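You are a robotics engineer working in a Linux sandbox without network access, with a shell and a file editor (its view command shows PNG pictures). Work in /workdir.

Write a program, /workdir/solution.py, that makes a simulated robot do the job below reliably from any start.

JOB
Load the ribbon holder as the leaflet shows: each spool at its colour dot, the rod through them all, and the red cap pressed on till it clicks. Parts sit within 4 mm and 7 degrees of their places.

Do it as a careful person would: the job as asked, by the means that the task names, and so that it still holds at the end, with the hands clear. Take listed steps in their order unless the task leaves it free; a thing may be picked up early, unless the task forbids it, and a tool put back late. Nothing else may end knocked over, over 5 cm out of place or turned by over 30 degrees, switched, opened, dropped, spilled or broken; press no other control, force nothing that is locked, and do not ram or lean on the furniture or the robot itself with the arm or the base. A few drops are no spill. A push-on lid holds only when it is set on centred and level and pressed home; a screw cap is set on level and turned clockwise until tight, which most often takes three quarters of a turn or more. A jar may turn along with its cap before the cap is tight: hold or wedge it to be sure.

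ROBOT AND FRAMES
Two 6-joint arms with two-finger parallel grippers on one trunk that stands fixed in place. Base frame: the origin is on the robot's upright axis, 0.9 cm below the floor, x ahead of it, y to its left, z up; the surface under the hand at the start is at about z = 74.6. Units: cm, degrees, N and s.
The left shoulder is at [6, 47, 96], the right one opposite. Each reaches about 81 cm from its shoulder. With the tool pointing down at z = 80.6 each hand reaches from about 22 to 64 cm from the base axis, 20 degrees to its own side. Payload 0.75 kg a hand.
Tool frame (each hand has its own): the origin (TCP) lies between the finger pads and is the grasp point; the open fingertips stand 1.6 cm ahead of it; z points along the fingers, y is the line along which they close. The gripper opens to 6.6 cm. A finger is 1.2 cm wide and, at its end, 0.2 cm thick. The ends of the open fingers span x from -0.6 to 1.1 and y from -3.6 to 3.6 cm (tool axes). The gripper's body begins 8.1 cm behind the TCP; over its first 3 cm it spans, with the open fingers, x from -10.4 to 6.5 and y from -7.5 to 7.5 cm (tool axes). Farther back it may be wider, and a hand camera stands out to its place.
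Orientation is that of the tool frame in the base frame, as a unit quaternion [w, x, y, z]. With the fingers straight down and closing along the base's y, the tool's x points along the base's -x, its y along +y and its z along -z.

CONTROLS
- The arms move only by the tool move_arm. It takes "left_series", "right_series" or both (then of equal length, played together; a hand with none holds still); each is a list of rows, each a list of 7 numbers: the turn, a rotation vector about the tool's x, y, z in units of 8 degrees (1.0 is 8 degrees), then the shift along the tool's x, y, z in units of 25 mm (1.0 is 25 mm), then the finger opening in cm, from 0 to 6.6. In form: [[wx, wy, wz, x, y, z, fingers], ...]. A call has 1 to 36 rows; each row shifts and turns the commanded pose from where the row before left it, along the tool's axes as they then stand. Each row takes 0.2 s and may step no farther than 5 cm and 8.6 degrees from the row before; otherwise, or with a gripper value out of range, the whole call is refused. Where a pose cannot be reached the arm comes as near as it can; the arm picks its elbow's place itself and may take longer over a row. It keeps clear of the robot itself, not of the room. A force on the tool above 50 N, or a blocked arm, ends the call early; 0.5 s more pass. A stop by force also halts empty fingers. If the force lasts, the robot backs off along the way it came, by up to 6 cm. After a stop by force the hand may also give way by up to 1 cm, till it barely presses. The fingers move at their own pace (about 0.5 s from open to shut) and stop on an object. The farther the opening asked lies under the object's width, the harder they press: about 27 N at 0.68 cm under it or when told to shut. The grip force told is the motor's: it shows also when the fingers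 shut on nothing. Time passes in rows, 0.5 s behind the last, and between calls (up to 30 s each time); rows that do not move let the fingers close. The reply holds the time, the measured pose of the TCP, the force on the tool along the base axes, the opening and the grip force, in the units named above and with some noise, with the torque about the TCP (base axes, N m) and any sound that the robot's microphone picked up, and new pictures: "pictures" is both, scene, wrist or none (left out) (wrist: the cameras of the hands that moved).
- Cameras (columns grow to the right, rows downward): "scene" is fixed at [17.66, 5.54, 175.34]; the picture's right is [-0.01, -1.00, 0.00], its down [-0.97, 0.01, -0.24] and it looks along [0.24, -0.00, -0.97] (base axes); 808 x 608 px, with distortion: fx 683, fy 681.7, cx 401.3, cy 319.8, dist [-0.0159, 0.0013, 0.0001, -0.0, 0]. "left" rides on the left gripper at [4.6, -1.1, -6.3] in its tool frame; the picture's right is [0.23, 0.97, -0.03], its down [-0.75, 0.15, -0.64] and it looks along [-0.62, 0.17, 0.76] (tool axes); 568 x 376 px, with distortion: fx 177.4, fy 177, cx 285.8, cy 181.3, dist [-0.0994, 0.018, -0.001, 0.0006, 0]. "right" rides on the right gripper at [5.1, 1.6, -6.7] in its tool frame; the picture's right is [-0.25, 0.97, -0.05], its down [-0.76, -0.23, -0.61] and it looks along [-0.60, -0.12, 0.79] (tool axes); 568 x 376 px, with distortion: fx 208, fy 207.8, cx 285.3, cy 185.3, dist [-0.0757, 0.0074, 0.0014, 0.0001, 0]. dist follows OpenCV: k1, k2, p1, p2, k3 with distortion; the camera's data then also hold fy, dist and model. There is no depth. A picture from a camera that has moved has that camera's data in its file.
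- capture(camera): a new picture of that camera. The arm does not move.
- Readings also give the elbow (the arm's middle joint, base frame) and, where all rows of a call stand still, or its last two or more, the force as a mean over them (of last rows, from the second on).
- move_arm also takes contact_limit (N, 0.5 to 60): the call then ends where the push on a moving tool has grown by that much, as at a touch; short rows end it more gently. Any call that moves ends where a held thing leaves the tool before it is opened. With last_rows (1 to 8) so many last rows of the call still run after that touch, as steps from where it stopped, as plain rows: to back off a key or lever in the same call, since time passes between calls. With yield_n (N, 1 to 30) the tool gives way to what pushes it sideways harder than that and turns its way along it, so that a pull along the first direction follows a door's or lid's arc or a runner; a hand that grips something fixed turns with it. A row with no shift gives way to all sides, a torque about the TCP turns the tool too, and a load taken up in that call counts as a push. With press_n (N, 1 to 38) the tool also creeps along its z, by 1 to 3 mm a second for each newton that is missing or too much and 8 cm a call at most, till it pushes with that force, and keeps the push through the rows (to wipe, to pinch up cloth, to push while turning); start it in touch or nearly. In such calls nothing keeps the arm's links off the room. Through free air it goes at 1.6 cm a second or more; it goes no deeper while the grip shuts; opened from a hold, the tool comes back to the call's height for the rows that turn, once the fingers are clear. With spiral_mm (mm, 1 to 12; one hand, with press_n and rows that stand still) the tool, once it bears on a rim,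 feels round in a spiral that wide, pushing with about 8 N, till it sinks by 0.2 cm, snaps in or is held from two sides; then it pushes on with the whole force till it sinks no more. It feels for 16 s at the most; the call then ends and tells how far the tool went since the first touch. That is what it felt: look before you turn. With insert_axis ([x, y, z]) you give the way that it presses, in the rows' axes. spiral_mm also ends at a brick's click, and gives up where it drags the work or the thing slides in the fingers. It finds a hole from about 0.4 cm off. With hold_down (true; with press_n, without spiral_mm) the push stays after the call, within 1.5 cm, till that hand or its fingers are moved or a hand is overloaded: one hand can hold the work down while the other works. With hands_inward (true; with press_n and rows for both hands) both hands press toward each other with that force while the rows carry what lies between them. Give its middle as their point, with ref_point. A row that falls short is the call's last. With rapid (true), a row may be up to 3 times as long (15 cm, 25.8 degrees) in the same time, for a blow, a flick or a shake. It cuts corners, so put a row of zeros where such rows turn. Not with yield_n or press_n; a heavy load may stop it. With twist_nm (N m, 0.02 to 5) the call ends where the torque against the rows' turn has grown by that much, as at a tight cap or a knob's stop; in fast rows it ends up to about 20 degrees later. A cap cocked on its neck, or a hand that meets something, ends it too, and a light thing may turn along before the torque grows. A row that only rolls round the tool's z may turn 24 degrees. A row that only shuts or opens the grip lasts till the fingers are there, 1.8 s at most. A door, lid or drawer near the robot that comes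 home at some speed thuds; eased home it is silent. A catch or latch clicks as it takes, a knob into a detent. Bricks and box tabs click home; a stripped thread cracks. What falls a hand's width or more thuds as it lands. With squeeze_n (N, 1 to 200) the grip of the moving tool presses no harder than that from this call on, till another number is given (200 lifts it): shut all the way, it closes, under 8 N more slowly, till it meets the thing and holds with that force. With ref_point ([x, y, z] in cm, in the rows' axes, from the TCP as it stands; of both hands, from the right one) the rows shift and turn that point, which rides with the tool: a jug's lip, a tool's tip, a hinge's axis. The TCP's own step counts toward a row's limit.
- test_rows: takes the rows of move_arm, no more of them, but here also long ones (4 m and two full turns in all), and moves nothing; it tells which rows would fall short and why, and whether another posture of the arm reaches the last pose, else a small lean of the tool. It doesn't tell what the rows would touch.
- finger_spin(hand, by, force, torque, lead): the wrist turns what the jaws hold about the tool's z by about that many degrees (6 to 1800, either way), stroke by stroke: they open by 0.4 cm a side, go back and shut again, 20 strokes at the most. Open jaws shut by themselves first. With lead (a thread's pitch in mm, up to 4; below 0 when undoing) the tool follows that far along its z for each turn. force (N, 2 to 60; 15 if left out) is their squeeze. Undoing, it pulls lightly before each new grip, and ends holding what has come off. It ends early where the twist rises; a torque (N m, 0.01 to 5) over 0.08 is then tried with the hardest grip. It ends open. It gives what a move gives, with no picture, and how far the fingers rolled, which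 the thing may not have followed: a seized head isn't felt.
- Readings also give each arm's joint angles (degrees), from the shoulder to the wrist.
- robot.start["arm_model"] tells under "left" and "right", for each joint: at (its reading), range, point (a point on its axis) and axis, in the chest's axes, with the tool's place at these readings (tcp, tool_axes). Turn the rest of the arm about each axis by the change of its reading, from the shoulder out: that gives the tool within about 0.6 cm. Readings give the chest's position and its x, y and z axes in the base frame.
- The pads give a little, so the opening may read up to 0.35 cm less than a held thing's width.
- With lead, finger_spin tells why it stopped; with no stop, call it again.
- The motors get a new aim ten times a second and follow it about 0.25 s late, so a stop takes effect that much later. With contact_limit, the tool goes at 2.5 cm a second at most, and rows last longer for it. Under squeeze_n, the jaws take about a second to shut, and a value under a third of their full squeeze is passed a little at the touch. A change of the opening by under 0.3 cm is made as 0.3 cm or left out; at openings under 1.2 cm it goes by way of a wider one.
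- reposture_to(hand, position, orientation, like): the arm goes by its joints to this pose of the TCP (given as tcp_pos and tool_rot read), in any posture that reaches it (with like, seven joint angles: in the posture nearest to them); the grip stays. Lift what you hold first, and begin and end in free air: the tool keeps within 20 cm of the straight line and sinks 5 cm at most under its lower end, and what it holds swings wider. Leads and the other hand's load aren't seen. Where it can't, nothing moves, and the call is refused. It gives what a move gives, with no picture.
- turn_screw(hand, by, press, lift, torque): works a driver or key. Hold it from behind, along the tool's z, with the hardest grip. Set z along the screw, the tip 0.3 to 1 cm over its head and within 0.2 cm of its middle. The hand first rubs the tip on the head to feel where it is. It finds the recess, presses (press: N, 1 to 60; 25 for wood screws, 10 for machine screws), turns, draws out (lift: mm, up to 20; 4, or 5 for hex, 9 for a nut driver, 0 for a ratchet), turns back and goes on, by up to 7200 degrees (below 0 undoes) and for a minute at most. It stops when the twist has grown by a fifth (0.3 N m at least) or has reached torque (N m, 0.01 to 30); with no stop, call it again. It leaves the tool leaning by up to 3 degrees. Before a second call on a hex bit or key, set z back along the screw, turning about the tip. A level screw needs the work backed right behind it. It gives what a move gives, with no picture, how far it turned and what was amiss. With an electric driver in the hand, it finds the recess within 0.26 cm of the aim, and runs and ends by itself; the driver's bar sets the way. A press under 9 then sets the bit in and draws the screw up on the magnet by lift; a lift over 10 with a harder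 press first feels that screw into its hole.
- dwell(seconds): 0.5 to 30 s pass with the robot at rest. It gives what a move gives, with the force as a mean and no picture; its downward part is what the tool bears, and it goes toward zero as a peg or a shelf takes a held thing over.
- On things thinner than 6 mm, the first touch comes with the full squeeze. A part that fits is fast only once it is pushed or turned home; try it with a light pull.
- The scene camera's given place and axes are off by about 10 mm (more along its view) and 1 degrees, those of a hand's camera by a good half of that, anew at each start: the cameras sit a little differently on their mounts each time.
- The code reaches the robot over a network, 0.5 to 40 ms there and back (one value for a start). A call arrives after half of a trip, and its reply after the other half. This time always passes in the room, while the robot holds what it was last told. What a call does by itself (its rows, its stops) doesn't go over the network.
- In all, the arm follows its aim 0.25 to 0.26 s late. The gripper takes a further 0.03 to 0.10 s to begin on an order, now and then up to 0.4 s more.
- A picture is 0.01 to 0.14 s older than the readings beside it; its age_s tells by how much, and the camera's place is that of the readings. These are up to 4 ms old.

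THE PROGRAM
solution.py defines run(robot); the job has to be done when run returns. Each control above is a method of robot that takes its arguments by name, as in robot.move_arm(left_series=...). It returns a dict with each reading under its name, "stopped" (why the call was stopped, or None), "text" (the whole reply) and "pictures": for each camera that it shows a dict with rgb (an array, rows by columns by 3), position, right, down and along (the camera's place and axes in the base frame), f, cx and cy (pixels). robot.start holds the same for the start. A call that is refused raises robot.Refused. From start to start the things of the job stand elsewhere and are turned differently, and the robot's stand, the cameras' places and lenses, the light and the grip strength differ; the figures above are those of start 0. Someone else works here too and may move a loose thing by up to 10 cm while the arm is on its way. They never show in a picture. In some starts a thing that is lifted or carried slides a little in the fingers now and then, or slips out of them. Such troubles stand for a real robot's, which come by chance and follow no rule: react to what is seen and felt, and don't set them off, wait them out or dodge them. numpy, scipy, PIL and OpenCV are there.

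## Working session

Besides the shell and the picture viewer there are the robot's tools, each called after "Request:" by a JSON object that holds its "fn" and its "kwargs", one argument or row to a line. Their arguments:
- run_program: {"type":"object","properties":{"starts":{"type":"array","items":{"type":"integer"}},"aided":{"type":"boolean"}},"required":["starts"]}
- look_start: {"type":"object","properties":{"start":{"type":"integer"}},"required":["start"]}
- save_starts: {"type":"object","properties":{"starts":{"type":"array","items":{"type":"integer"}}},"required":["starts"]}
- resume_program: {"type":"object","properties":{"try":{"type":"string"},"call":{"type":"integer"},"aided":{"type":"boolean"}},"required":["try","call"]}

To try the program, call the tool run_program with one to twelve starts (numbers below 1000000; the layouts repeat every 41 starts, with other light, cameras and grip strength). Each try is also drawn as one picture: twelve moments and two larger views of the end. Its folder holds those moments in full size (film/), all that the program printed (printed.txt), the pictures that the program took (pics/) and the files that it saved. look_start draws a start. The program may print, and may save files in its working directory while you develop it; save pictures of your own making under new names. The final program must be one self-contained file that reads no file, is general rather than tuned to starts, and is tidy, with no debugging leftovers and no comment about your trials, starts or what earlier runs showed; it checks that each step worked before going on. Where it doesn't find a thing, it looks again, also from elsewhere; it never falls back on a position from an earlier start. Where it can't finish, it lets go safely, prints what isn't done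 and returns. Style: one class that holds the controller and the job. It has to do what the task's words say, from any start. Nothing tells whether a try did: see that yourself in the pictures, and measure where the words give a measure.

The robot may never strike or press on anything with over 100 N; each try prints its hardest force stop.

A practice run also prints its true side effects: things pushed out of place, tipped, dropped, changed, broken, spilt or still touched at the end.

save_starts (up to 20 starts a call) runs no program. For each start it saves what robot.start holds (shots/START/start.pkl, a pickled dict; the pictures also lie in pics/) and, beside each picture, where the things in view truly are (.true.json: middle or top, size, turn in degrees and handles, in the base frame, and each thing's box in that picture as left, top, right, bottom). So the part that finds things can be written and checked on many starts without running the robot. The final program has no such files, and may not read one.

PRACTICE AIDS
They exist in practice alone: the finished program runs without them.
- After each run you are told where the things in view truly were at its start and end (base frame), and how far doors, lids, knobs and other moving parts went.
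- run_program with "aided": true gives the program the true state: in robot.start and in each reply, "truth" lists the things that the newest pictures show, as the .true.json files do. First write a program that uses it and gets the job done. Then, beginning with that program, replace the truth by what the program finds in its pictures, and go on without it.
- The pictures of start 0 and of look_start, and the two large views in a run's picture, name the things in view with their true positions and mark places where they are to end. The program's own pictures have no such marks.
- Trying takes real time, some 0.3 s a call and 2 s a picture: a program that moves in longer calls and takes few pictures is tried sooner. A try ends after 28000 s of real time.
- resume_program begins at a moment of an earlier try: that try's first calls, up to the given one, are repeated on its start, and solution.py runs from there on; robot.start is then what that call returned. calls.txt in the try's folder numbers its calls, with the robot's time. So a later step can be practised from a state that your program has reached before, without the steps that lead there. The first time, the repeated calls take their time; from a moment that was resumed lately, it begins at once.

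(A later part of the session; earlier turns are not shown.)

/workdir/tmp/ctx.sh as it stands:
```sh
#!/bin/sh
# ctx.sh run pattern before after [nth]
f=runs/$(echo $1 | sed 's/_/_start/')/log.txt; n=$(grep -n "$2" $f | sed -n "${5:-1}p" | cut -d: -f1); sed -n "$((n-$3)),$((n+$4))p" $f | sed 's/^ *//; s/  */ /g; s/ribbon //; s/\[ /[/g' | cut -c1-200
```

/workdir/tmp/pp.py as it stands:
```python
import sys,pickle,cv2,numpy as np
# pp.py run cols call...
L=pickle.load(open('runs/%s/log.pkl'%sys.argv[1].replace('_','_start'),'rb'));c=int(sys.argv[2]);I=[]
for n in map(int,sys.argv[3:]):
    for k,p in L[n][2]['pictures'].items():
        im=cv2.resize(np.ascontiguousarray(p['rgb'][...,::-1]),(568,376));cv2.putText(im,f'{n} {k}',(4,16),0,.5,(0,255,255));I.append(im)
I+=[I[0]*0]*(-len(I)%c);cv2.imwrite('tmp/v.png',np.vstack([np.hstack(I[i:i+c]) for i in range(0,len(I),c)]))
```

Request:
{"fn": "run_program", "kwargs": {
  "starts": [260,261,262,330,337,349,356],
  "aided": true
}}

```text
start 260: the program ran to its end; ended at 917 s after 449 calls; force stops 1, the hardest at 50 N; side effects: none; picture: runs/026_start260/film.png
truly, at the start (base frame, cm): ribbon holder middle [48.9, -10.4, 80.5], turned -97.0 degrees; red ribbon spool middle [61.6, 11.6, 78.5], turned -2.0 degrees; black ribbon spool middle [56.4, 21.3, 78.5], turned -1.0 degrees; blue ribbon spool middle [59.8, -40.1, 78.5], turned -1.0 degrees; green ribbon spool middle [50.5, -28.8, 78.5], turned -90.0 degrees; yellow ribbon spool middle [62.9, -31.7, 78.5], turned 125.0 degrees; ribbon rod middle [38.4, 10.0, 79.6], turned -177.0 degrees; rod end cap middle [39.2, -15.5, 79.1], turned 3.0 degrees; blue project board middle [49.8, -6.6, 78.2], turned -87.0 degrees
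truly, at the end (base frame, cm): ribbon holder middle [46.0, -3.9, 80.5], turned -90.0 degrees; red ribbon spool middle [46.1, 1.0, 81.5], turned 180.0 degrees; black ribbon spool middle [46.0, -1.5, 81.5], turned 0.0 degrees; blue ribbon spool middle [46.0, -4.0, 81.5], turned 180.0 degrees; green ribbon spool middle [46.0, -6.4, 81.5], turned 180.0 degrees; yellow ribbon spool middle [46.0, -9.0, 81.5], turned 0.0 degrees; ribbon rod middle [46.0, -3.6, 81.5], turned 0.0 degrees; rod end cap middle [46.0, -12.1, 81.5], turned 180.0 degrees
Trouble: stopped in row 6 (right hand): the force on the tool passed its limit at 50 N (the readings are from after the stop); the
Trouble BIAS [-0. -4. -0.]
The holder is loaded.
calls 449 real 876 cpu 32 sim 917.0

start 261: the program ran to its end; ended at 1075 s after 508 calls; force stops 0; side effects: none; picture: runs/026_start261/film.png
truly, at the start (base frame, cm): ribbon holder middle [36.1, -17.1, 75.6], turned -121.0 degrees; red ribbon spool middle [21.1, -38.6, 73.6], turned -74.0 degrees; yellow ribbon spool middle [40.3, -48.7, 73.6], turned 135.0 degrees; green ribbon spool middle [48.5, -24.6, 73.6], turned 111.0 degrees; black ribbon spool middle [49.5, 10.4, 73.6], turned 72.0 degrees; blue ribbon spool middle [49.2, -6.9, 73.6], turned 27.0 degrees; ribbon rod middle [28.3, 3.2, 74.7], turned 175.0 degrees; rod end cap middle [25.4, -22.0, 74.2], turned -6.0 degrees; blue project board middle [36.9, -14.8, 73.3], turned -95.0 degrees; leaflet middle [64.2, -17.3, 85.2], turned -95.0 degrees
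truly, at the end (base frame, cm): ribbon holder middle [36.9, -7.4, 75.6], turned -89.0 degrees; red ribbon spool middle [36.9, -2.4, 76.5], turned -179.0 degrees; yellow ribbon spool middle [36.9, -4.9, 76.5], turned -179.0 degrees; green ribbon spool middle [36.9, -7.4, 76.5], turned -179.0 degrees; black ribbon spool middle [37.0, -9.9, 76.5], turned -179.0 degrees; blue ribbon spool middle [37.0, -12.4, 76.5], turned -179.0 degrees; ribbon rod middle [36.9, -7.1, 76.5], turned 1.0 degrees; rod end cap middle [37.1, -15.6, 76.5], turned -179.0 degrees; blue project board middle [36.9, -14.7, 73.3], turned -95.0 degrees
Trouble: stopped in row 4 (right hand): the held thing left the tool; the commanded pose is now the measured one.
Trouble: the yellow spool is not where it was.
Trouble BIAS [0. 0. 3.]
Trouble BIAS [0. 0. 3.]
Trouble: the rod does not go through the spools.
The holder is loaded.
calls 508 real 995 cpu 37 sim 1074.9

start 262: the program ran to its end; ended at 840 s after 385 calls; force stops 0; side effects: none; picture: runs/026_start262/film.png
truly, at the start (base frame, cm): ribbon holder middle [46.2, -5.5, 78.0], turned -178.0 degrees; red ribbon spool middle [37.1, -22.1, 76.0], turned 177.0 degrees; black ribbon spool middle [51.6, -16.5, 76.0], turned -29.0 degrees; green ribbon spool middle [52.9, 11.6, 76.0], turned 149.0 degrees; yellow ribbon spool middle [49.2, 28.3, 76.0], turned 168.0 degrees; blue ribbon spool middle [49.8, -36.9, 76.0], turned -65.0 degrees; ribbon rod middle [31.2, 11.3, 77.1], turned -178.0 degrees; rod end cap middle [31.5, -13.7, 76.6], turned 2.0 degrees; blue project board middle [42.0, -5.2, 75.8], turned -88.0 degrees; leaflet middle [67.9, -4.2, 87.7], turned -88.0 degrees
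truly, at the end (base frame, cm): ribbon holder middle [44.5, -3.6, 78.0], turned -91.0 degrees; red ribbon spool middle [44.6, 1.3, 79.0], turned 179.0 degrees; black ribbon spool middle [44.6, -1.2, 79.0], turned 179.0 degrees; green ribbon spool middle [44.5, -3.6, 79.0], turned -1.0 degrees; yellow ribbon spool middle [44.5, -6.0, 79.0], turned -1.0 degrees; blue ribbon spool middle [44.4, -8.4, 79.0], turned 179.0 degrees; ribbon rod middle [44.5, -3.4, 79.0], turned -1.0 degrees; rod end cap middle [44.4, -11.8, 79.0], turned -1.0 degrees
Trouble BIAS [-0. -3. -0.]
The holder is loaded.
calls 385 real 756 cpu 30 sim 840.5

start 330: the program ran to its end; ended at 1323 s after 516 calls; force stops 0; side effects: rib yellow on the floor; picture: runs/026_start330/film.png
truly, at the start (base frame, cm): ribbon holder middle [50.6, -0.9, 78.7], turned -84.0 degrees; red ribbon spool middle [39.9, -17.0, 76.7], turned 23.0 degrees; black ribbon spool middle [60.0, -28.3, 76.7], turned -119.0 degrees; green ribbon spool middle [58.1, 32.0, 76.7], turned 148.0 degrees; yellow ribbon spool middle [44.4, -30.2, 76.7], turned -174.0 degrees; blue ribbon spool middle [55.3, 23.9, 76.7], turned 104.0 degrees; ribbon rod middle [40.9, 20.3, 77.8], turned 1.0 degrees; rod end cap middle [41.0, -5.1, 77.3], turned 1.0 degrees; blue project board middle [51.6, 3.4, 76.4], turned -89.0 degrees
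truly, at the end (base frame, cm): ribbon holder middle [48.1, 1.1, 78.7], turned -90.0 degrees; red ribbon spool middle [48.2, 6.1, 79.6], turned 0.0 degrees; black ribbon spool middle [48.2, 3.5, 79.7], turned 174.0 degrees; green ribbon spool middle [48.1, 1.1, 79.6], turned 180.0 degrees; blue ribbon spool middle [48.1, -3.9, 79.6], turned 0.0 degrees; ribbon rod middle [40.9, 20.3, 77.8], turned 1.0 degrees; rod end cap middle [41.0, -5.1, 77.3], turned 1.0 degrees
Trouble: the views of the holder disagree.
Trouble: test drop.
Trouble: test drop.
Trouble: the yellow spool is nowhere to be seen.
Trouble: the yellow spool is nowhere to be seen.
Trouble: the yellow spool is nowhere to be seen.
Trouble: the yellow spool is nowhere to be seen.
Trouble: the yellow spool is nowhere to be seen.
Trouble: the yellow spool is nowhere to be seen.
Trouble: the yellow spool is nowhere to be seen.
Trouble: the yellow spool is nowhere to be seen.
Trouble: the yellow spool is nowhere to be seen.
Not fitted: yellow spool, rod, cap.
calls 512 real 951 cpu 66 sim 1323.4

start 337: the program ran to its end; ended at 1170 s after 416 calls; force stops 0; side effects: rib blue on the floor; picture: runs/026_start337/film.png
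truly, at the start (base frame, cm): ribbon holder middle [51.8, -8.6, 73.2], turned -84.0 degrees; red ribbon spool middle [54.5, -23.3, 71.4], turned 133.0 degrees; black ribbon spool middle [39.5, -15.6, 71.4], turned -141.0 degrees; yellow ribbon spool middle [61.8, 30.5, 71.4], turned -74.0 degrees; green ribbon spool middle [66.5, -16.6, 71.4], turned 34.0 degrees; blue ribbon spool middle [68.9, 19.6, 71.4], turned -115.0 degrees; ribbon rod middle [43.9, 15.5, 72.3], turned 0.0 degrees; rod end cap middle [43.3, -10.6, 71.9], turned 0.0 degrees; blue project board middle [53.7, -2.1, 71.0], turned -90.0 degrees
truly, at the end (base frame, cm): ribbon holder middle [49.9, 0.3, 73.2], turned -91.0 degrees; red ribbon spool middle [50.0, 5.4, 74.1], turned -1.0 degrees; black ribbon spool middle [39.5, -15.6, 71.4], turned -141.0 degrees; yellow ribbon spool middle [61.8, 30.5, 71.4], turned -74.0 degrees; green ribbon spool middle [66.5, -16.6, 71.4], turned 34.0 degrees; ribbon rod middle [43.9, 15.5, 72.3], turned 0.0 degrees; rod end cap middle [43.3, -10.6, 71.9], turned 0.0 degrees
Trouble: test drop.
Trouble: the blue spool is nowhere to be seen.
Trouble: the blue spool is nowhere to be seen.
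Trouble: the blue spool is nowhere to be seen.
Trouble: the blue spool is nowhere to be seen.
Trouble: the blue spool is nowhere to be seen.
Trouble: the blue spool is nowhere to be seen.
Trouble: the blue spool is nowhere to be seen.
Trouble: the blue spool is nowhere to be seen.
Trouble: the blue spool is nowhere to be seen.
Trouble: the blue spool is nowhere to be seen.
Trouble: the blue spool is nowhere to be seen.
Not fitted: green spool, blue spool, yellow spool, black spool, rod, cap.
calls 414 real 815 cpu 64 sim 1169.9

start 349: the program ran to its end; ended at 1035 s after 472 calls; force stops 0; side effects: none; picture: runs/026_start349/film.png
truly, at the start (base frame, cm): ribbon holder middle [41.1, 3.2, 77.8], turned -143.0 degrees; red ribbon spool middle [47.4, -21.0, 76.0], turned 124.0 degrees; black ribbon spool middle [49.1, 12.4, 76.0], turned -102.0 degrees; green ribbon spool middle [47.7, 31.9, 76.0], turned 147.0 degrees; blue ribbon spool middle [42.9, -34.5, 76.0], turned 12.0 degrees; yellow ribbon spool middle [36.7, -16.3, 76.0], turned -29.0 degrees; ribbon rod middle [29.1, 15.6, 77.0], turned -3.0 degrees; rod end cap middle [27.4, -10.4, 76.5], turned -3.0 degrees; blue project board middle [38.3, -2.4, 75.7], turned -93.0 degrees; leaflet middle [67.6, -8.0, 87.6], turned -95.0 degrees
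truly, at the end (base frame, cm): ribbon holder middle [42.2, 2.7, 77.8], turned -90.0 degrees; red ribbon spool middle [42.2, 7.8, 78.8], turned 180.0 degrees; black ribbon spool middle [42.2, 5.1, 78.8], turned 180.0 degrees; green ribbon spool middle [42.2, 2.6, 78.8], turned 180.0 degrees; blue ribbon spool middle [42.2, 0.1, 78.8], turned 0.0 degrees; yellow ribbon spool middle [42.2, -2.5, 78.8], turned 180.0 degrees; ribbon rod middle [42.2, 2.9, 78.8], turned 180.0 degrees; rod end cap middle [42.1, -5.8, 78.8], turned 0.0 degrees
Trouble: test drop.
Trouble: test drop.
Trouble: test drop.
Trouble: test drop.
The holder is loaded.
calls 464 real 862 cpu 37 sim 1034.5

start 356: the program ran to its end; ended at 958 s after 432 calls; force stops 0; side effects: none; picture: runs/026_start356/film.png
truly, at the start (base frame, cm): ribbon holder middle [39.2, -3.9, 77.5], turned -178.0 degrees; red ribbon spool middle [46.8, -30.5, 75.4], turned -45.0 degrees; green ribbon spool middle [49.1, 27.3, 75.4], turned 132.0 degrees; blue ribbon spool middle [33.9, -31.7, 75.4], turned -147.0 degrees; yellow ribbon spool middle [52.8, 10.2, 75.4], turned 129.0 degrees; black ribbon spool middle [25.8, -26.3, 75.4], turned -2.0 degrees; ribbon rod middle [33.3, 12.8, 76.5], turned 175.0 degrees; rod end cap middle [30.4, -13.2, 76.0], turned -5.0 degrees; blue project board middle [42.2, -5.7, 75.1], turned -95.0 degrees
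truly, at the end (base frame, cm): ribbon holder middle [41.2, -4.2, 77.5], turned -89.0 degrees; red ribbon spool middle [41.1, 1.0, 78.5], turned 1.0 degrees; green ribbon spool middle [41.2, -1.6, 78.5], turned -179.0 degrees; blue ribbon spool middle [41.2, -4.2, 78.5], turned -179.0 degrees; yellow ribbon spool middle [41.3, -6.7, 78.5], turned 1.0 degrees; black ribbon spool middle [41.3, -9.3, 78.5], turned -179.0 degrees; ribbon rod middle [41.2, -3.8, 78.5], turned 2.0 degrees
Trouble: test drop.
Trouble: test drop.
Trouble: the rod is not where it was.
Trouble: test drop.
Trouble: test drop.
The holder is loaded.
calls 424 real 803 cpu 32 sim 957.5
```

```bash
cd /workdir && sh tmp/ctx.sh 026_260 RAISED 22 22 | grep -v "look_at\|inspect" | cut -c1-170; echo =======; sh tmp/ctx.sh 026_261 RAISED 8 2 | cut -c1-170
```

```text
[161] settle(right,[45. -4.35 83.11],[0. 0.01 1. ],.) ..164 miss [-0.02 0.14 0.38] [-0.04 0.07 -0. ] F [-14.7, -10.2, 18.9]
~[165] holder [45.1, -3.1, 80.5] -> [45.5, -2.9, 80.5] yaw -90.0 tilt 0
~[165] red spool [45.2, 1.8, 81.5] -> [45.5, 2.1, 81.5] yaw 180.0 tilt 90
~[165] black spool [56.4, 21.3, 78.5] -> [56.6, 21.7, 78.5] yaw 0.0 tilt 0
~[165] blue spool [45.0, -3.0, 83.6] -> [45.7, -2.9, 84.0] yaw 178.0 tilt 91
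~[165] green spool [50.5, -28.8, 78.5] -> [51.1, -28.5, 78.5] yaw -90.0 tilt 0
~[165] yellow spool [45.0, -8.0, 81.5] -> [45.5, -7.8, 81.5] yaw 0.0 tilt 90
~[165] rod end cap [39.2, -15.5, 79.1] -> [39.8, -15.3, 79.1] yaw 4.0 tilt 90
~[165] blue project board [49.8, -6.6, 78.2] -> [50.2, -6.3, 78.2] yaw -86.0 tilt 0
[164] slide(right,[44.99 -4.37 81.51],0.30) ..165 miss [0.7 0.27 2.31] [-0.89 1.49 -0.48] F [-19.3, -13.5, 36.4]
~[166] blue spool [45.7, -2.9, 84.0] -> [45.2, -2.8, 83.6] yaw -180.0 tilt 90
[165] slide(right,[45. -4.35 83.11],0.40) ..166 miss [0.13 0.32 0.35] [-0.33 -0.07 -1.81] F [7.5, 7.0, 3.2]
fit 102 c167 holder 61 0.75 at [45.47 -2.89 77.99] ax -90.9/0.5 d [0.12 0.11 0.48 -0.24 0.44 -0. ] err [-0.03 0.01 0.55] true yaw -90.0 tilt 0
~[168] blue spool [45.2, -2.8, 83.6] -> [45.7, -3.2, 83.7] yaw 179.0 tilt 90
[167] settle(right,[45.44 -4.35 83.1 ],[0. 0.01 1. ],.) ..170 miss [0.14 0.02 0.42] [-0.1 0.1 -0.49] F [-12.3, -10.4, 23.8]
~[171] holder [45.5, -2.9, 80.5] -> [45.8, -2.7, 80.5] yaw -90.0 tilt 0
~[171] red spool [45.5, 2.1, 81.5] -> [45.8, 2.3, 81.5] yaw -180.0 tilt 90
~[171] blue spool [45.6, -3.2, 83.6] -> [46.3, -3.1, 84.1] yaw 178.0 tilt 92
~[171] green spool [51.1, -28.5, 78.5] -> [51.5, -28.3, 78.5] yaw -89.0 tilt 0
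~[171] yellow spool [45.5, -7.8, 81.5] -> [45.8, -7.6, 81.5] yaw 0.0 tilt 90
~[171] rod end cap [39.8, -15.3, 79.1] -> [40.1, -15.1, 79.1] yaw 4.0 tilt 90
[171] !! stopped in row 6 (right hand): the force on the tool passed its limit at 50 N (the readings are from after the stop); the commanded pose is now the measured one 
RAISED stopped in row 6 (right hand): the force on the tool passed its limit at 50 N (the readings are from after the stop); the commanded pose is now the measured one in
Trouble: stopped in row 6 (right hand): the force on the tool passed its limit at 50 N (the readings are from after the stop); the commanded pose is now the measured one.
[171] work()
[171] put_down(right,[59.36 -40.28 80.25])
~[172] blue spool [46.3, -3.1, 84.1] -> [46.3, -3.4, 86.7] yaw 178.0 tilt 91
[171] slide(right,[46.21 -4.3 86.94]) ..172 miss [0.01 -0.23 -0.36] [-0.33 -0.9 -0.73] F [8.8, 5.5, -6.6]
~[173] blue spool [46.3, -3.4, 86.7] -> [59.5, -40.5, 80.6] yaw -2.0 tilt 23
[172] travel(right,[59.36 -40.28 82.25]) ..173 miss [-0.05 -0.31 0.05] [0.81 -0.44 0.87] F [-0.2, -0.2, 3.3]
~[174] blue spool [59.5, -40.5, 80.6] -> [60.0, -39.9, 79.0] yaw 2.0 tilt 10
[173] slide(right,[59.36 -40.28 80. ],0.40) ..174 miss [0.43 0.32 0.68] [-0.03 -1.05 -0.45] F [-8.8, 0.7, 7.7]
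[174] relax(right)
[175] release(right)
~[176] blue spool [60.1, -39.8, 79.0] -> [60.1, -39.8, 78.5] yaw 3.0 tilt 0
[175] open_to(right,6.60,0.31) -> 6.59
[176] slide(right,[58.85 -41.1 85.03]) ..177 miss [-0.13 0.21 -0.04] [-0.51 -0.5 0.2 ] F [9.7, -0.5, -5.2]
[177] missing()
[177] find(holder)
[177] travel(right,[47.7 -7.36 91.11]) ..178 miss [-0.07 -0.24 -0.1 ] [-0.52 -0.45 -0.36] F [-7.7, -7.5, 0.2]
fit 103 c179 holder 203 0.94 at [45.41 -2.64 77.72] ax -90.7/0.5 d [0. 0.04 0.24 -0.25 -0.06 -0.26] err [-0.39 0.06 0.29] true yaw -90.0 tilt 0
find -> .
=======
[51] slide(right,[33.29 -22.31 79.55],0.50) ..52 miss [-0.08 0.04 -0.03] [-0.09 -0.08 -0.37] F [-2.0, 0.6, 3.0]
[52] slide(right,[33.07 -22.16 78.07],0.50) ..53 miss [0.1 0.04 -0. ] [-0.14 -0.1 -0.01] F [2.2, 0.8, 3.2]
[53] open_to(right,0,0.40) -> 0.96
[54] put_down(right,[36.48 -13.1 78.02])
~[55] holder [36.1, -17.0, 75.6] -> [35.8, -17.7, 78.0] yaw -121.0 tilt 3
[54] slide(right,[33.07 -22.16 81.07]) ..55 miss [-0.28 -0.48 -0.33] [-1.39 0.11 -0.12] F [-0.6, -1.5, -8.6]
~[56] holder [35.8, -17.7, 78.0] -> [35.4, -18.2, 75.6] yaw -120.0 tilt 0
[56] !! stopped in row 4 (right hand): the held thing left the tool; the commanded pose is now the measured one {'stopped in row 4 (right hand)': 'the held thing left the
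RAISED stopped in row 4 (right hand): the held thing left the tool; the commanded pose is now the measured one in travel
Trouble: stopped in row 4 (right hand): the held thing left the tool; the commanded pose is now the measured one.
[56] work()
```

```bash
cd /workdir && sh tmp/ctx.sh 026_260 RAISED 62 -21 | grep -v "look_at\|inspect" | cut -c1-170; rm -f tmp/v.png; python3 tmp/pp.py 026_260 2 153 161 167 148
```

```text
~[146] blue spool [45.3, -2.7, 83.4] -> [45.3, -2.5, 82.4] yaw -166.0 tilt 71
[145] slide(right,[45.04 -3.88 81.9 ],0.30) ..146 miss [0.06 0.22 0.79] [-0.14 0.8 0.21] F [-5.3, -3.8, 9.1]
~[147] blue spool [45.3, -2.5, 82.4] -> [45.0, -2.8, 82.8] yaw -164.0 tilt 70
[146] slide(right,[45.04 -3.87 83.5 ],0.40) ..147 miss [-0.32 -0.12 -0.41] [1.1 -0.63 -0.03] F [-1.3, -0.4, -6.2]
fit 92 c148 holder 88 0.78 at [44.96 -2.94 77.87] ax -91.5/0.4 d [0.04 -0.11 -0.16 0.15 -0.1 0.02] err [-0.24 0.06 0.44] true yaw -91.0 tilt 0
~[149] blue spool [45.0, -2.8, 82.7] -> [45.2, -3.5, 83.0] yaw -165.0 tilt 70
[148] settle(right,[44.91 -4.7 83.53],[0. 0.01 1. ],.) ..149 miss [-0.01 -0. -0.18] [0.04 -0.08 -0.13] F [-0.9, 0.3, 3.3]
~[150] blue spool [45.2, -3.5, 83.0] -> [45.3, -3.3, 82.6] yaw -165.0 tilt 69
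[149] slide(right,[44.91 -4.71 81.93],0.30) ..150 miss [0.13 0.23 0.99] [-0.06 1.11 0.11] F [-3.5, -1.7, 9.8]
~[151] blue spool [45.3, -3.3, 82.6] -> [45.0, -3.5, 83.1] yaw -163.0 tilt 68
[150] slide(right,[44.91 -4.7 83.53],0.40) ..151 miss [-0.15 0.02 -0.17] [0.74 -0.33 -0.3 ] F [0.3, 1.7, -6.0]
lower_spool -> False
[151] relax(right)
try_slot -> False
~[153] blue spool [45.1, -3.5, 83.1] -> [36.2, -2.5, 88.8] yaw -164.0 tilt 68
[152] travel(right,[35.94 -3.9 88.84]) ..153 miss [-0.03 0.3 0.19] [-0.68 -0.02 -0.35] F [6.6, 7.0, -3.2]
[153] gauge(right)
fit 93 c154 x 23 0.38 at [35.89 -2.76 88.43] ax -92.0/-1.1 d [-0. 1.67 -0.17 0.01 -0.06 0.1 ] 
fit 94 c154 x 62 0.55 at [35.89 -1.81 88.53] ax -95.4/12.8 d [0. -7.33 -3.38 0.21 -0.08 0.07] 
fit 95 c154 x 22 0.39 at [35.99 -2.66 88.53] ax -91.2/-5.3 d [-0. 0.8 0.53 -0.01 0.04 0.04] 
fit 96 c154 x 31 0.28 at [35.9 -2.46 88.49] ax -92.2/11.7 d [0. -1.2 -0.31 -0. -0.06 -0.04] 
fit 97 c154 x 19 0.50 at [35.99 -2.32 88.26] ax -91.7/-10.4 d [0. 0.97 -0.01 -0.05 0.02 -0.03] 
fit 98 c154 x 127 0.99 at [35.97 -2.33 89.06] ax -92.9/22.9 d [0. -6.41 -0.8 -0.03 0.02 0.02] 
fit 99 c154 x 19 0.50 at [36.01 -2.25 88.3 ] ax -90.7/-12.9 d [-0. -2.56 0.94 0.07 0.05 0.09] 
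[154] try_slot(right)
~[155] blue spool [36.2, -2.5, 88.8] -> [45.4, -3.1, 88.2] yaw 178.0 tilt 91
[154] travel(right,[44.94 -4.16 87.79]) ..155 miss [0.29 -0.09 0.24] [-0.35 0.97 0.42] F [0.6, 0.3, 3.3]
[155] lower_spool(right,(0.12,5.80),(0.12,3.70))
fit 100 c156 holder 112 0.90 at [44.98 -3.13 78.02] ax -91.5/0.8 d [-0.3 -0.39 0.04 0.19 0.02 0.14] err [-0.12 -0.03 0.58] true yaw -91.0 tilt 0
~[157] blue spool [45.4, -3.1, 88.1] -> [45.2, -3.2, 87.4] yaw 179.0 tilt 90
~[158] blue spool [45.2, -3.2, 87.4] -> [44.9, -2.9, 87.3] yaw 180.0 tilt 90
~[159] blue spool [44.9, -2.9, 87.3] -> [45.1, -3.2, 87.5] yaw 180.0 tilt 90
[156] settle(right,[45. -4.29 87.24],[0.01 0.01 1. ],.) ..159 miss [-0.01 -0.02 0.12] [0.14 -0.09 -0.28] F [0.9, 1.6, 2.8]
~[160] blue spool [45.1, -3.2, 87.5] -> [45.0, -3.3, 85.2] yaw 179.0 tilt 90
[159] slide(right,[44.99 -4.32 85.14],0.30) ..160 miss [-0.06 -0.11 -0.09] [-0.06 0.04 -0.18] F [0.8, 0.6, 2.8]
lower_spool -> True
[160] lower_spool(right,(0.12,1.70),(0.12,0.10))
fit 101 c161 holder 67 0.88 at [45.02 -3.12 77.99] ax -91.4/0.6 d [0.13 0.16 0.11 -0.01 0.03 -0.03] err [-0.08 -0.02 0.56] true yaw -91.0 tilt 0
~[162] blue spool [45.0, -3.3, 85.2] -> [45.3, -3.2, 83.7] yaw 178.0 tilt 90
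~[163] blue spool [45.3, -3.2, 83.7] -> [44.9, -3.1, 83.7] yaw 180.0 tilt 90
[161] settle(right,[45. -4.35 83.11],[0. 0.01 1. ],.) ..164 miss [-0.02 0.14 0.38] [-0.04 0.07 -0. ] F [-14.7, -10.2, 18.9]
~[165] holder [45.1, -3.1, 80.5] -> [45.5, -2.9, 80.5] yaw -90.0 tilt 0
```

```bash
cd /workdir && sh tmp/ctx.sh 026_260 RAISED 118 -61 | grep -v "look_at\|inspect\|~.*red\|~.*yellow" | cut -c1-150
```

```text
[115] find(2)
[115] travel(right,[61.3 -42.15 91.71]) ..116 miss [-0.05 -0.07 -0.3 ] [0.28 1.05 -0.17] F [-16.5, 0.9, -1.3]
fit 78 c117 blue spool 159 0.99 at [59.4 -39.99 79.04] ax 3.5/86.0 d [0. -3.93 -0.25 -0.54 0.28 0.33] err [-0.4 0.11 0.54] true yaw -1.0 tilt 0
find -> .
[117] fetch(2,.,.)
[117] pick(right,2,.,[59.34 -40.15 80.23])
[117] travel(right,[56.92 -43.38 84.67]) ..118 miss [-0.09 0.46 -0.02] [0.7 -0.38 0.12] F [2.1, 1.0, 3.3]
fit 79 c119 blue spool 139 0.95 at [59.47 -40.04 79.12] ax -112.9/88.5 d [0. -4.2 2.45 0.09 -0.09 -0. ] err [-0.33 0.06 0.62] true yaw -1.0 tilt 0
[119] slide(right,[57.24 -42.74 83.4 ]) ..120 miss [-0. 0.42 0.13] [-0.56 0.17 -0.3 ] F [2.9, -0.3, 4.1]
[120] settle(right,[57.94 -41.91 82.37],[-0.69 -0.84 1.03],0.15) ..122 miss [-0.03 0.09 0.07] [-0. 0.03 -0.2 ] F [-8.0, 0.3, 3.7]
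fit 80 c123 blue spool 133 0.97 at [59.5 -40.09 79.07] ax -105.3/88.5 d [0. 0.09 -0.18 -0.05 -0.05 0.02] err [-0.3 0.01 0.57] true yaw -1.0 tilt 0
[123] slide(right,[58.67 -41.12 81.29],0.50) ..124 miss [-0.03 0.07 -0.02] [0.08 -0.03 0.28] F [-9.4, -0.1, 2.9]
[124] slide(right,[59.36 -40.28 80.25],0.50) ..125 miss [0.06 0.19 -0.01] [0.09 0.07 -0.13] F [-8.1, 1.0, 4.9]
[125] open_to(right,4.13,0.40) -> 5.23
fetch -> right
~[127] blue spool [59.7, -40.0, 78.5] -> [36.8, -2.2, 88.7] yaw 180.0 tilt 90
[126] travel(right,[36.1 -3.41 88.72]) ..127 miss [0.38 0.03 0.31] [-0.72 -0.06 -0.69] F [-0.9, -1.5, 2.3]
[127] gauge(right)
fit 81 c128 x 63 0.97 at [36.49 -2.1 88.99] ax -91.2/0.4 d [0. 0.1 -0.23 0.06 0.02 0.09] 
fit 82 c128 x 62 0.97 at [36.48 -2.1 88.99] ax -91.2/0.5 d [-0. 5. -0.23 -0.05 0.02 0.13] 
fit 83 c128 x 64 0.97 at [36.49 -2.1 88.99] ax -91.2/0.3 d [0. -4.81 -0.24 0.21 0.02 0.2 ] 
fit 84 c128 x 65 0.97 at [36.48 -2.1 88.98] ax -91.2/0.6 d [0. 9.89 -0.21 -0.27 0.02 0.05] 
fit 85 c128 x 38 0.66 at [36.37 -1.56 88.45] ax -92.2/-5.8 d [0. -3.73 -1.3 0.11 -0.11 0. ] 
fit 86 c128 x 30 0.26 at [36.51 -2.33 88.8 ] ax -91.0/12.5 d [0. 4. 0.19 0.02 0.05 0.11] 
fit 87 c128 x 13 0.33 at [36.47 -1.7 89.23] ax -91.8/-13.9 d [0. -1.65 -0.94 0.03 0.01 -0.09] 
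[128] try_slot(right)
~[129] blue spool [36.7, -2.3, 88.7] -> [45.4, -3.1, 87.4] yaw 180.0 tilt 90
[128] travel(right,[45.08 -3.83 88.19]) ..129 miss [0.03 -0.42 -0.4 ] [0.45 -0.51 0.55] F [-5.4, -3.5, 2.8]
[129] lower_spool(right,(0.12,5.80),(0.12,3.70))
fit 88 c130 holder 114 0.88 at [45.19 -2.48 77.85] ax -91.2/0.4 d [-0.06 -0.01 -0.06 -0.01 0.1 0.11] err [-0.31 0.02 0.42] true yaw -90.0 tilt 0
~[131] blue spool [45.4, -3.1, 87.4] -> [45.6, -2.3, 87.7] yaw 179.0 tilt 90
~[132] blue spool [45.6, -2.3, 87.7] -> [45.5, -2.5, 87.3] yaw 180.0 tilt 90
[130] settle(right,[45.19 -3.82 87.61],[0. 0.01 1. ],.) ..133 miss [0.06 0.03 0.04] [-0.07 0.09 -0.25] F [1.8, 2.6, 3.4]
~[134] blue spool [45.5, -2.6, 87.3] -> [45.6, -2.6, 85.1] yaw 180.0 tilt 90
[133] slide(right,[45.18 -3.83 85.51],0.30) ..134 miss [0.15 0.01 -0.04] [-0.07 -0.09 0.2 ] F [1.0, 0.8, 3.2]
lower_spool -> True
[134] lower_spool(right,(0.12,1.70),(0.12,0.10))
fit 89 c135 holder 126 0.96 at [45.21 -2.49 77.84] ax -91.3/0.4 d [-0.05 -0.04 -0.05 0.01 0.02 -0.01] err [-0.29 0.01 0.41] true yaw -90.0 tilt 0
~[136] blue spool [45.6, -2.6, 85.1] -> [45.4, -2.6, 83.1] yaw 180.0 tilt 90
[135] settle(right,[45.2 -3.85 83.5 ],[0. 0.01 1. ],.) ..137 miss [-0.01 -0.03 0.07] [-0.35 0.26 -0.13] F [1.6, 2.6, 3.0]
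~[138] blue spool [45.4, -2.7, 83.2] -> [45.4, -2.3, 82.6] yaw -174.0 tilt 81
[137] slide(right,[45.19 -3.86 81.9 ],0.30) ..138 miss [-0.04 0.34 1.03] [-0.03 1.08 0.45] F [-5.7, -3.1, 9.4]
~[139] blue spool [45.4, -2.3, 82.6] -> [45.3, -2.8, 82.8] yaw -171.0 tilt 79
[138] slide(right,[45.2 -3.85 83.5 ],0.40) ..139 miss [-0.18 -0.08 -0.29] [0.71 -0.62 -0.07] F [0.9, 1.2, -5.6]
fit 90 c140 holder 102 0.81 at [45.16 -2.62 77.88] ax -91.3/0.4 d [0.13 -0.03 -0.04 0.13 -0.05 0.04] err [-0.24 0.08 0.44] true yaw -91.0 tilt 0
[140] settle(right,[45.12 -4.2 83.54],[0. 0.01 1. ],.) ..141 miss [0.03 0.02 -0.06] [-0.13 -0.24 0.16] F [-0.9, 0.9, 2.4]
~[142] blue spool [45.4, -3.0, 83.1] -> [45.4, -2.8, 82.6] yaw -169.0 tilt 76
[141] slide(right,[45.12 -4.21 81.94],0.30) ..142 miss [0.1 0.24 0.96] [0.14 1.17 0.29] F [-4.5, -2.3, 10.0]
~[143] blue spool [45.4, -2.8, 82.6] -> [45.1, -3.0, 83.0] yaw -168.0 tilt 74
[142] slide(right,[45.12 -4.2 83.54],0.40) ..143 miss [-0.21 -0.04 -0.18] [1.09 -0.22 -0.33] F [0.3, 0.9, -5.4]
fit 91 c144 holder 104 0.83 at [45.07 -2.79 77.85] ax -91.4/0.3 d [-0.02 0.16 -0.06 0.17 -0.09 -0.03] err [-0.23 0.01 0.42] true yaw -91.0 tilt 0
~[145] blue spool [45.1, -3.1, 83.0] -> [45.3, -2.7, 83.4] yaw -169.0 tilt 75
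[144] settle(right,[45.04 -3.87 83.5 ],[0. 0. 1.],.) ..145 miss [0.01 -0.04 0.2 ] [0.05 0.13 0.15] F [1.9, 1.6, 4.0]
~[146] blue spool [45.3, -2.7, 83.4] -> [45.3, -2.5, 82.4] yaw -166.0 tilt 71
[145] slide(right,[45.04 -3.88 81.9 ],0.30) ..146 miss [0.06 0.22 0.79] [-0.14 0.8 0.21] F [-5.3, -3.8, 9.1]
```

```bash
cd /workdir && cat dev/p9_job.py
```

```text
    # ------------------------------------------------------------ the holder

    def on_holder(self, x, z=HOLE_Z):
        return self.poses[HOLDER] @ shift(np.array([x, 0, z]) * self.scale)

    def seat(self, name):
        """Where a part belongs."""
        if name in COLOURS:
            return self.on_holder((self.order.index(name) - 2) * PITCH, SEAT_Z)
        return self.on_holder({ROD: -KNOB_HALF, CAP: ROD_HOME - CAP_DEPTH + CAP_HALF}[name] - WALL_OUT)

    def on_axis(self, name):
        """The pose in line with the holder's holes that is nearest to a part's."""
        return self.seat(name) @ shift(step_between(self.seat(name), self.poses[name])[3] * X)

    def threaded(self, name):
        """Tells whether this is the rod with its tip in the holder, or the cap on the rod."""
        if name not in THREADED:
            return False
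        step = step_between(self.seat(name), self.whereabouts()[name])
        return abs(step[3]) < abs(THREADED[name]) * self.scale[0] and length(step[4:]) < 1.2

    def at_home(self, name):
        return self.threaded(name) and abs(step_between(self.seat(name), self.poses[name])[3]) < 0.9

    def at_seat(self, hand, along, across=0, up=0):
        """The hand's pose that has its load this far from its seat."""
        return self.seat(self.arms[hand].load) @ shift((along, across, up)) @ inverse(self.arms[hand].grip)

    def work_rating(self, holder):
        """How well the hands can work along the holder's axis at this pose: 0 is barely, and over 1 each reaches every slot."""
        stations = [('left', -27, KNOB_GRIP), ('left', -18, KNOB_GRIP), ('left', -7, KNOB_GRIP), ('right', 7, CAP_GRIP),
                    ('right', 13, CAP_GRIP), *((hand, slot * PITCH * SIDE[hand], SPOOL_GRIPS[hand]) for slot in (0, 2) for hand in SIDE)]
        poses = [(hand, holder @ shift((x, 0, HOLE_Z)) @ way.pose) for hand, x, way in stations]
        ratings = [min(leeway(hand, pose) / 12, self.clearance(hand, pose, TRUNK + self.leaflet) / 3, 1) for hand, pose in poses]
        return min(ratings[:-2]) + min(ratings[-2:]) / 2

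    def set_holder(self):
        """Moves the holder toward where both hands can work on it, with the knob's end to the left.  Tells whether it had to."""
        now, grips = self.work_rating(self.poses[HOLDER]), MOVING_GRIPS[HOLDER]
        if now > 1.15:
            return False
        goal = max(self.places(HOLDER, [-90]), key=lambda pose: self.work_rating(pose) - 0.3 * len(self.in_way(HOLDER, pose)))
        if now > self.work_rating(goal) - 0.3:
            return False
        for name in self.in_way(HOLDER, goal):
            self.find(name)
            self.relocate(name, self.places(name, [-90]), lambda pose: length(self.middle(name, pose) - goal[:3, 3]) - 13)
        last = self.holds(HOLDER, goal, SIDE, grips)
        if best_rating(self.holds(HOLDER, self.poses[HOLDER], SIDE, grips), last) > 0.5:
            self.relocate(HOLDER, [goal], lambda pose: np.inf)
        else:
            self.relocate(HOLDER, self.places(HOLDER, range(-180, 180, 30))[:1500],
                          lambda pose: max(best_rating(self.holds(HOLDER, pose, SIDE, grips), last), -angle(pose[:3, 0], -Y) / 200))
        return True

    # ------------------------------------------------------------ the spools

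    def seat_rolls(self, colour):
        """The hands that reach a spool's seat, each with the least turn round the holder's axis that it needs."""
        return {hand: roll for hand, roll in product(SIDE, (16, 8, 0))
                if leeway(hand, self.seat(colour) @ turn(roll * X) @ SPOOL_GRIPS[hand].pose) > 2}

    def gauge(self, hand):
        """Measures how a spool lies in a hand.  The middle of the rim under the camera is left out: it looks like the ring."""
        arm, view = self.arms[hand], self.look(hand)
        spool, guess = self.shapes[arm.load], self.pose(hand) @ arm.grip
        unclear = (spool.edges[:, 0] * SIDE[hand] < 0) & (abs(spool.edges[:, 1]) < 1.8) & (spool.edges[:, -1] == OUTLINE)
        form = SimpleNamespace(edges=spool.edges[~unclear], solids=spool.solids)
        shifts = grid((0.9, 0, 0.9), 0.06) @ self.pose(hand)[:3, :3].T
        starts = [search(view, form, guess @ turn(tilt * Y), shifts, gap=1.5)[0] for tilt in (0, -5, 5, -10, 10, -16, 16)]
        fits = [fit([view], form, start, np.array([0.01, 3, 2, 0.5, 0.1, 0.5]), reaches=(4, 3, 2)) for start in starts]
        found = max(fits, key=lambda found: found.count - 4 * np.sqrt(abs(step_between(guess, found.pose)[1])))
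        if found.share < 0.5:
            raise RuntimeError(f'the {title(arm.load)} lies askew in the hand')
        arm.grip = inverse(self.pose(hand)) @ found.pose

    def lower_spool(self, hand, start, end):
        """Lowers a spool between two offsets (along, up) from its seat.  Tells whether it got down.

        If it lands on an edge, it is lifted and tried a little to either side.
        """
        for nudge in np.array([0, -0.22, 0.3, -0.4]) * SIDE[hand]:
            self.confirm(hand, HOLDER, 0.6)
            top, bottom = (self.at_seat(hand, along + nudge, 0, up) for along, up in (start, end))
            self.settle(hand, top, unit((top - bottom)[:3, 3]), [0.07, 0.25, 0.3])
            self.slide(hand, bottom, 0.3, onward=True)
            if self.pose(hand)[2, 3] - bottom[2, 3] < 0.75:
                return True
            self.slide(hand, top, 0.4)
        return False

    def try_slot(self, hand):
        """Brings the held spool down into its slot.  Tells whether it is in.

        An end spool is drawn against its wall.  The others are aimed a little short, as the wrist gives way forward at a touch.
        """
        slot = self.order.index(self.arms[hand].load)
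        inward = {0: 1, 4: -1}.get(slot, 0)
        above = below = -0.12 * SIDE[hand]
        if inward:
            above, below = inward * (0.15 if self.order[slot + inward] in self.fitted else 0.5), -0.6 * inward
        self.travel(hand, self.at_seat(hand, above, 0, 6.5))
        down = (self.lower_spool(hand, (above, 5.8), (above, 3.7))
                and self.lower_spool(hand, (0.8 * above, 2.7) if inward else (above, 1.7), (below, 0.1)))
        self.relax(hand)
        return down

    def seat_spool(self, colour):
        rolls = self.seat_rolls(colour)
        self.find(colour)
        hand = self.fetch(colour, rolls, list(SPOOL_GRIPS.values()))
        arm = self.arms[hand]
        arm.grip = aimed(arm.grip[:3, 3], arm.grip[:3, 0] * np.sign(arm.grip[2, 0]) * SIDE[hand], X - Z) @ turn(-rolls[hand] * X)
        for _ in range(2):
            self.travel(hand, self.at_seat(hand, 0, -9, 7))
            self.gauge(hand)
            if self.try_slot(hand):
                self.fitted.add(colour)
                self.release(hand)
                return
        self.fitted.clear()
        raise RuntimeError(f'the {title(colour)} does not go into its slot')

    # ------------------------------------------------------------ the rod and the cap

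    def ahead(self, hand):
        """How far along the holder's axis a hand's load is from its seat."""
        return step_between(self.seat(self.arms[hand].load), self.pose(hand) @ self.arms[hand].grip)[3]

    def sight(self, hand, other):
        """Measures with the other hand's camera, from the side and from above, how a hand's load lies to the holder."""
        arm, side, views, holders = self.arms[hand], SIDE[hand], [], []
        for heading, lean in ((45, 30), (-90, -45)):
            view = self.look_at(other, self.on_holder(-side * (WALL_OUT + 1))[:3, 3], 19, side * heading, lean)
            if not view or not self.measure(view, HOLDER, self.poses[HOLDER]):
                raise RuntimeError('the holder is not where it was')
            views.append(view)
            holders.append(self.poses[HOLDER])
        views[0].pose = holders[1] @ inverse(holders[0]) @ views[0].pose
        found = fit(views, self.shapes[arm.load], self.pose(hand) @ arm.grip, np.array([0.01, 5, 2, 0.4, 0.3, 0.3]),
                    self.screens(arm.load), (16, 12, 8, 5, 3, 2))
        if found.share < 0.5:
            raise RuntimeError(f'the {arm.load} is not seen in the hand')
        arm.grip = inverse(self.pose(hand)) @ aimed(found.pose[:3, 3], found.pose[:3, 0])

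    def line_up(self, hand, other):
        """Brings a hand's load in line with the holes, just short of the place along them where it first touches."""
        side, contact = SIDE[hand], THREADED[self.arms[hand].load] * self.scale[0]
        self.slide(hand, shift(3 * Z) @ self.arms[hand].aim)
        self.travel(hand, self.at_seat(hand, contact - 4.5 * side))
        self.settle(hand, self.at_seat(hand, contact - 3 * side), -side * self.poses[HOLDER][:3, 0], 0.12)
        self.sight(hand, other)
        self.settle(hand, self.at_seat(hand, contact - 0.8 * side), -side * self.poses[HOLDER][:3, 0], [0.2, 0.07, 0.07], 5)

    def back_holder(self):
        """Sets the right hand's fingers behind the holder, to both sides of where the rod comes out."""
        backstop = self.on_holder(WALL_OUT + 0.1, 2.7) @ tool(0 * X, 0, -35) @ shift((-0.9, 0, -FINGERTIP))
        self.arms['right'].opening = 3
        self.travel('right', shift(2 * self.poses[HOLDER][:3, 0]) @ backstop)
        self.slide('right', backstop, 0.4)

    def push_rod(self, slant):
        """Pushes the rod, turned by a slant about its middle, as far as it goes, and a little back unless it is home.  Tells which."""
        middle = self.middle(ROD, np.eye(4))

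        def hold(along):
            return self.seat(ROD) @ shift(along * X + middle) @ turn(slant) @ shift(-middle) @ inverse(self.arms['left'].grip)

        for along in np.arange(self.ahead('left') + 0.7, 2, 1):
            self.slide('left', hold(along), 0.35)
            if along - self.ahead('left') > 1.2:
                break
            self.learn_lag('left', hold(self.ahead('left')), 0.7)
        self.relax('left')
        self.confirm('right', HOLDER, 1.2)
        home = self.ahead('left') > -0.8
        if not home:
            self.slide('left', hold(self.ahead('left') - 1.5), 0.35)
        return home

    def thread_rod(self):
        """Pushes the held rod home, at other slants where it sticks inside, or else draws it out again.  Tells whether it is home."""
        if not self.threaded(ROD):
            self.line_up('left', 'right')
        self.back_holder()
        for slant in (0.4 * Y, 2.2 * Y, -1.8 * Y, 2 * Z, -2 * Z, 4 * Y):
            if self.push_rod(slant):
                return True
            if not self.threaded(ROD):
                break
        self.slide('left', self.at_seat('left', -ROD_HOME - 3), 0.5)
        self.release('right')
        return False

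    def insert_rod(self):
        self.find(ROD)
        self.fetch(ROD, ['left'], [KNOB_GRIP])
        if not any(self.thread_rod() for _ in range(2)):
            self.fitted.clear()
            raise RuntimeError('the rod does not go through the spools')
        self.fitted.add(ROD)
        self.release('left')
        self.release('right')

    def press_cap(self):
        """Pushes the cap on, harder step by step, while the left hand keeps the knob in place.  Tells whether it has clicked."""
        knob = self.pose('left')
        for along in np.arange(self.ahead('right'), -8, -0.3):
            self.follow({'left': [knob], 'right': line(self.arms['right'].aim, self.at_seat('right', along), 0.16, 2)}, onward=True)
            print('PRESS', round(along, 1), np.array([self.ahead('left'), self.ahead('right')]), *[step_between(self.seat(a.load), self.pose(h) @ a.grip)[[1, 2, 4, 5]] for h, a in self.arms.items()], self.reply['left_wrist_force'], self.reply['right_wrist_force'])
            entered = self.ahead('right') < CAP_DEPTH / 2
            if self.clicked or self.ahead('right') - along > (5 if entered else 2.5):
                break
            self.learn_lag('left', knob, most=12)
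            self.learn_lag('right', self.at_seat('right', self.ahead('right')), most=12)
        self.relax(*SIDE)
        return self.clicked

    def fit_cap(self):
        self.find(CAP)
        self.clicked = self.clicked and self.at_home(CAP)
        if self.threaded(CAP):
            self.pick('right', CAP, CAP_GRIP, self.on_axis(CAP) @ CAP_GRIP.pose)
        else:
            if distance(placed(RESTS, self.board), self.middle(CAP)) < 3.5 and abs(self.poses[CAP][2, 0]) < 0.5:
                self.lay_ready(CAP, ['right'], [CAP_GRIP], END_GRIPS)
            self.fetch(CAP, ['right'], [CAP_GRIP])
            self.line_up('right', 'left')
        sighted = self.poses[HOLDER]
        self.pick('left', ROD, KNOB_GRIP, self.on_axis(ROD) @ KNOB_GRIP.pose)
        self.poses[HOLDER] = sighted
        if not self.press_cap():
            self.slide('right', self.at_seat('right', CAP_DEPTH + 2))
            raise RuntimeError('the cap does not click')
        self.fitted.add(CAP)
        self.release('right')
        self.release('left')

    # ------------------------------------------------------------ the whole job

    def in_place(self, view, colour):
        """Tells whether a view shows a spool in its slot.  One that was last seen elsewhere has to show there clearly."""
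        there, nearby = (search(view, self.shapes[colour], self.seat(colour), grid(reach, 0.1), self.screens(colour))[1]
                         for reach in ((0.2, 0.3, 0), (1.8, 0.8, 0)))
        shown = there * checks_shown(view, self.seat(colour))
        if colour in self.poses and colour not in self.fitted:
            return shown > 0.03 and there > 0.9 * nearby
        return shown > 0.02

    def stays(self, view, name):
        """Tells whether the rod or the cap was fitted and still is, looking again if this view doesn't show it."""
        if name in self.fitted:
            if not self.measure(view, name, self.seat(name)):
                self.find(name)
            if not self.at_home(name):
                self.fitted.remove(name)
        return name in self.fitted

    def missing(self):
        """Looks at the holder.  Gives the parts that are not in their places, in the order in which they go in."""
        view = self.find(HOLDER)
        self.poses.update({name: self.seat(name) for name in self.fitted})
        if not self.stays(view, CAP) and not self.stays(view, ROD):
            self.fitted = {colour for colour in COLOURS if self.in_place(view, colour)}
        return [name for name in (*(self.order[slot] for slot in (0, 4, 2, 1, 3)), ROD, CAP) if name not in self.fitted]

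    def let_go(self):
        """Opens the hands, after putting back what they still hold if the holder doesn't bear it."""
        for hand, arm in self.arms.items():
            if arm.opening < OPEN and (arm.load is None or self.threaded(arm.load) or self.width(hand) < arm.opening + 0.4):
                self.release(hand)
        for hand, arm in self.arms.items():
            if arm.load is not None:
                self.put_down(hand, arm.source)

    def work(self):
        """Does the job from wherever it stands, looking after each step what is left to do."""
        self.let_go()
        if not self.order:
            self.survey()
        for _ in range(12):
            missing = self.missing()
            if not missing:
                return
            if missing[0] == CAP:
                self.fit_cap()
            elif missing[0] == ROD:
                self.insert_rod()
            elif self.fitted or not self.set_holder():
                self.seat_spool(missing[0])
        raise RuntimeError('the parts do not stay in their places')

    def attempt(self, action, *arguments):
        """Tells whether an action went without trouble."""
        try:
            action(*arguments)
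        except (RuntimeError, self.robot.Refused) as trouble:
            print(f'Trouble: {trouble}.')
            return False
        return True

    def run(self):
        for _ in range(ATTEMPTS):
            if self.attempt(self.work):
                break
        self.attempt(self.let_go)
        self.attempt(self.park, *SIDE)
        undone = [title(name) for name in (*COLOURS, ROD, CAP) if name not in self.fitted]
        print('Not fitted: ' + ', '.join(undone) + '.' if undone else 'The holder is loaded.')


def run(robot):
    RibbonJob(robot).run()
```

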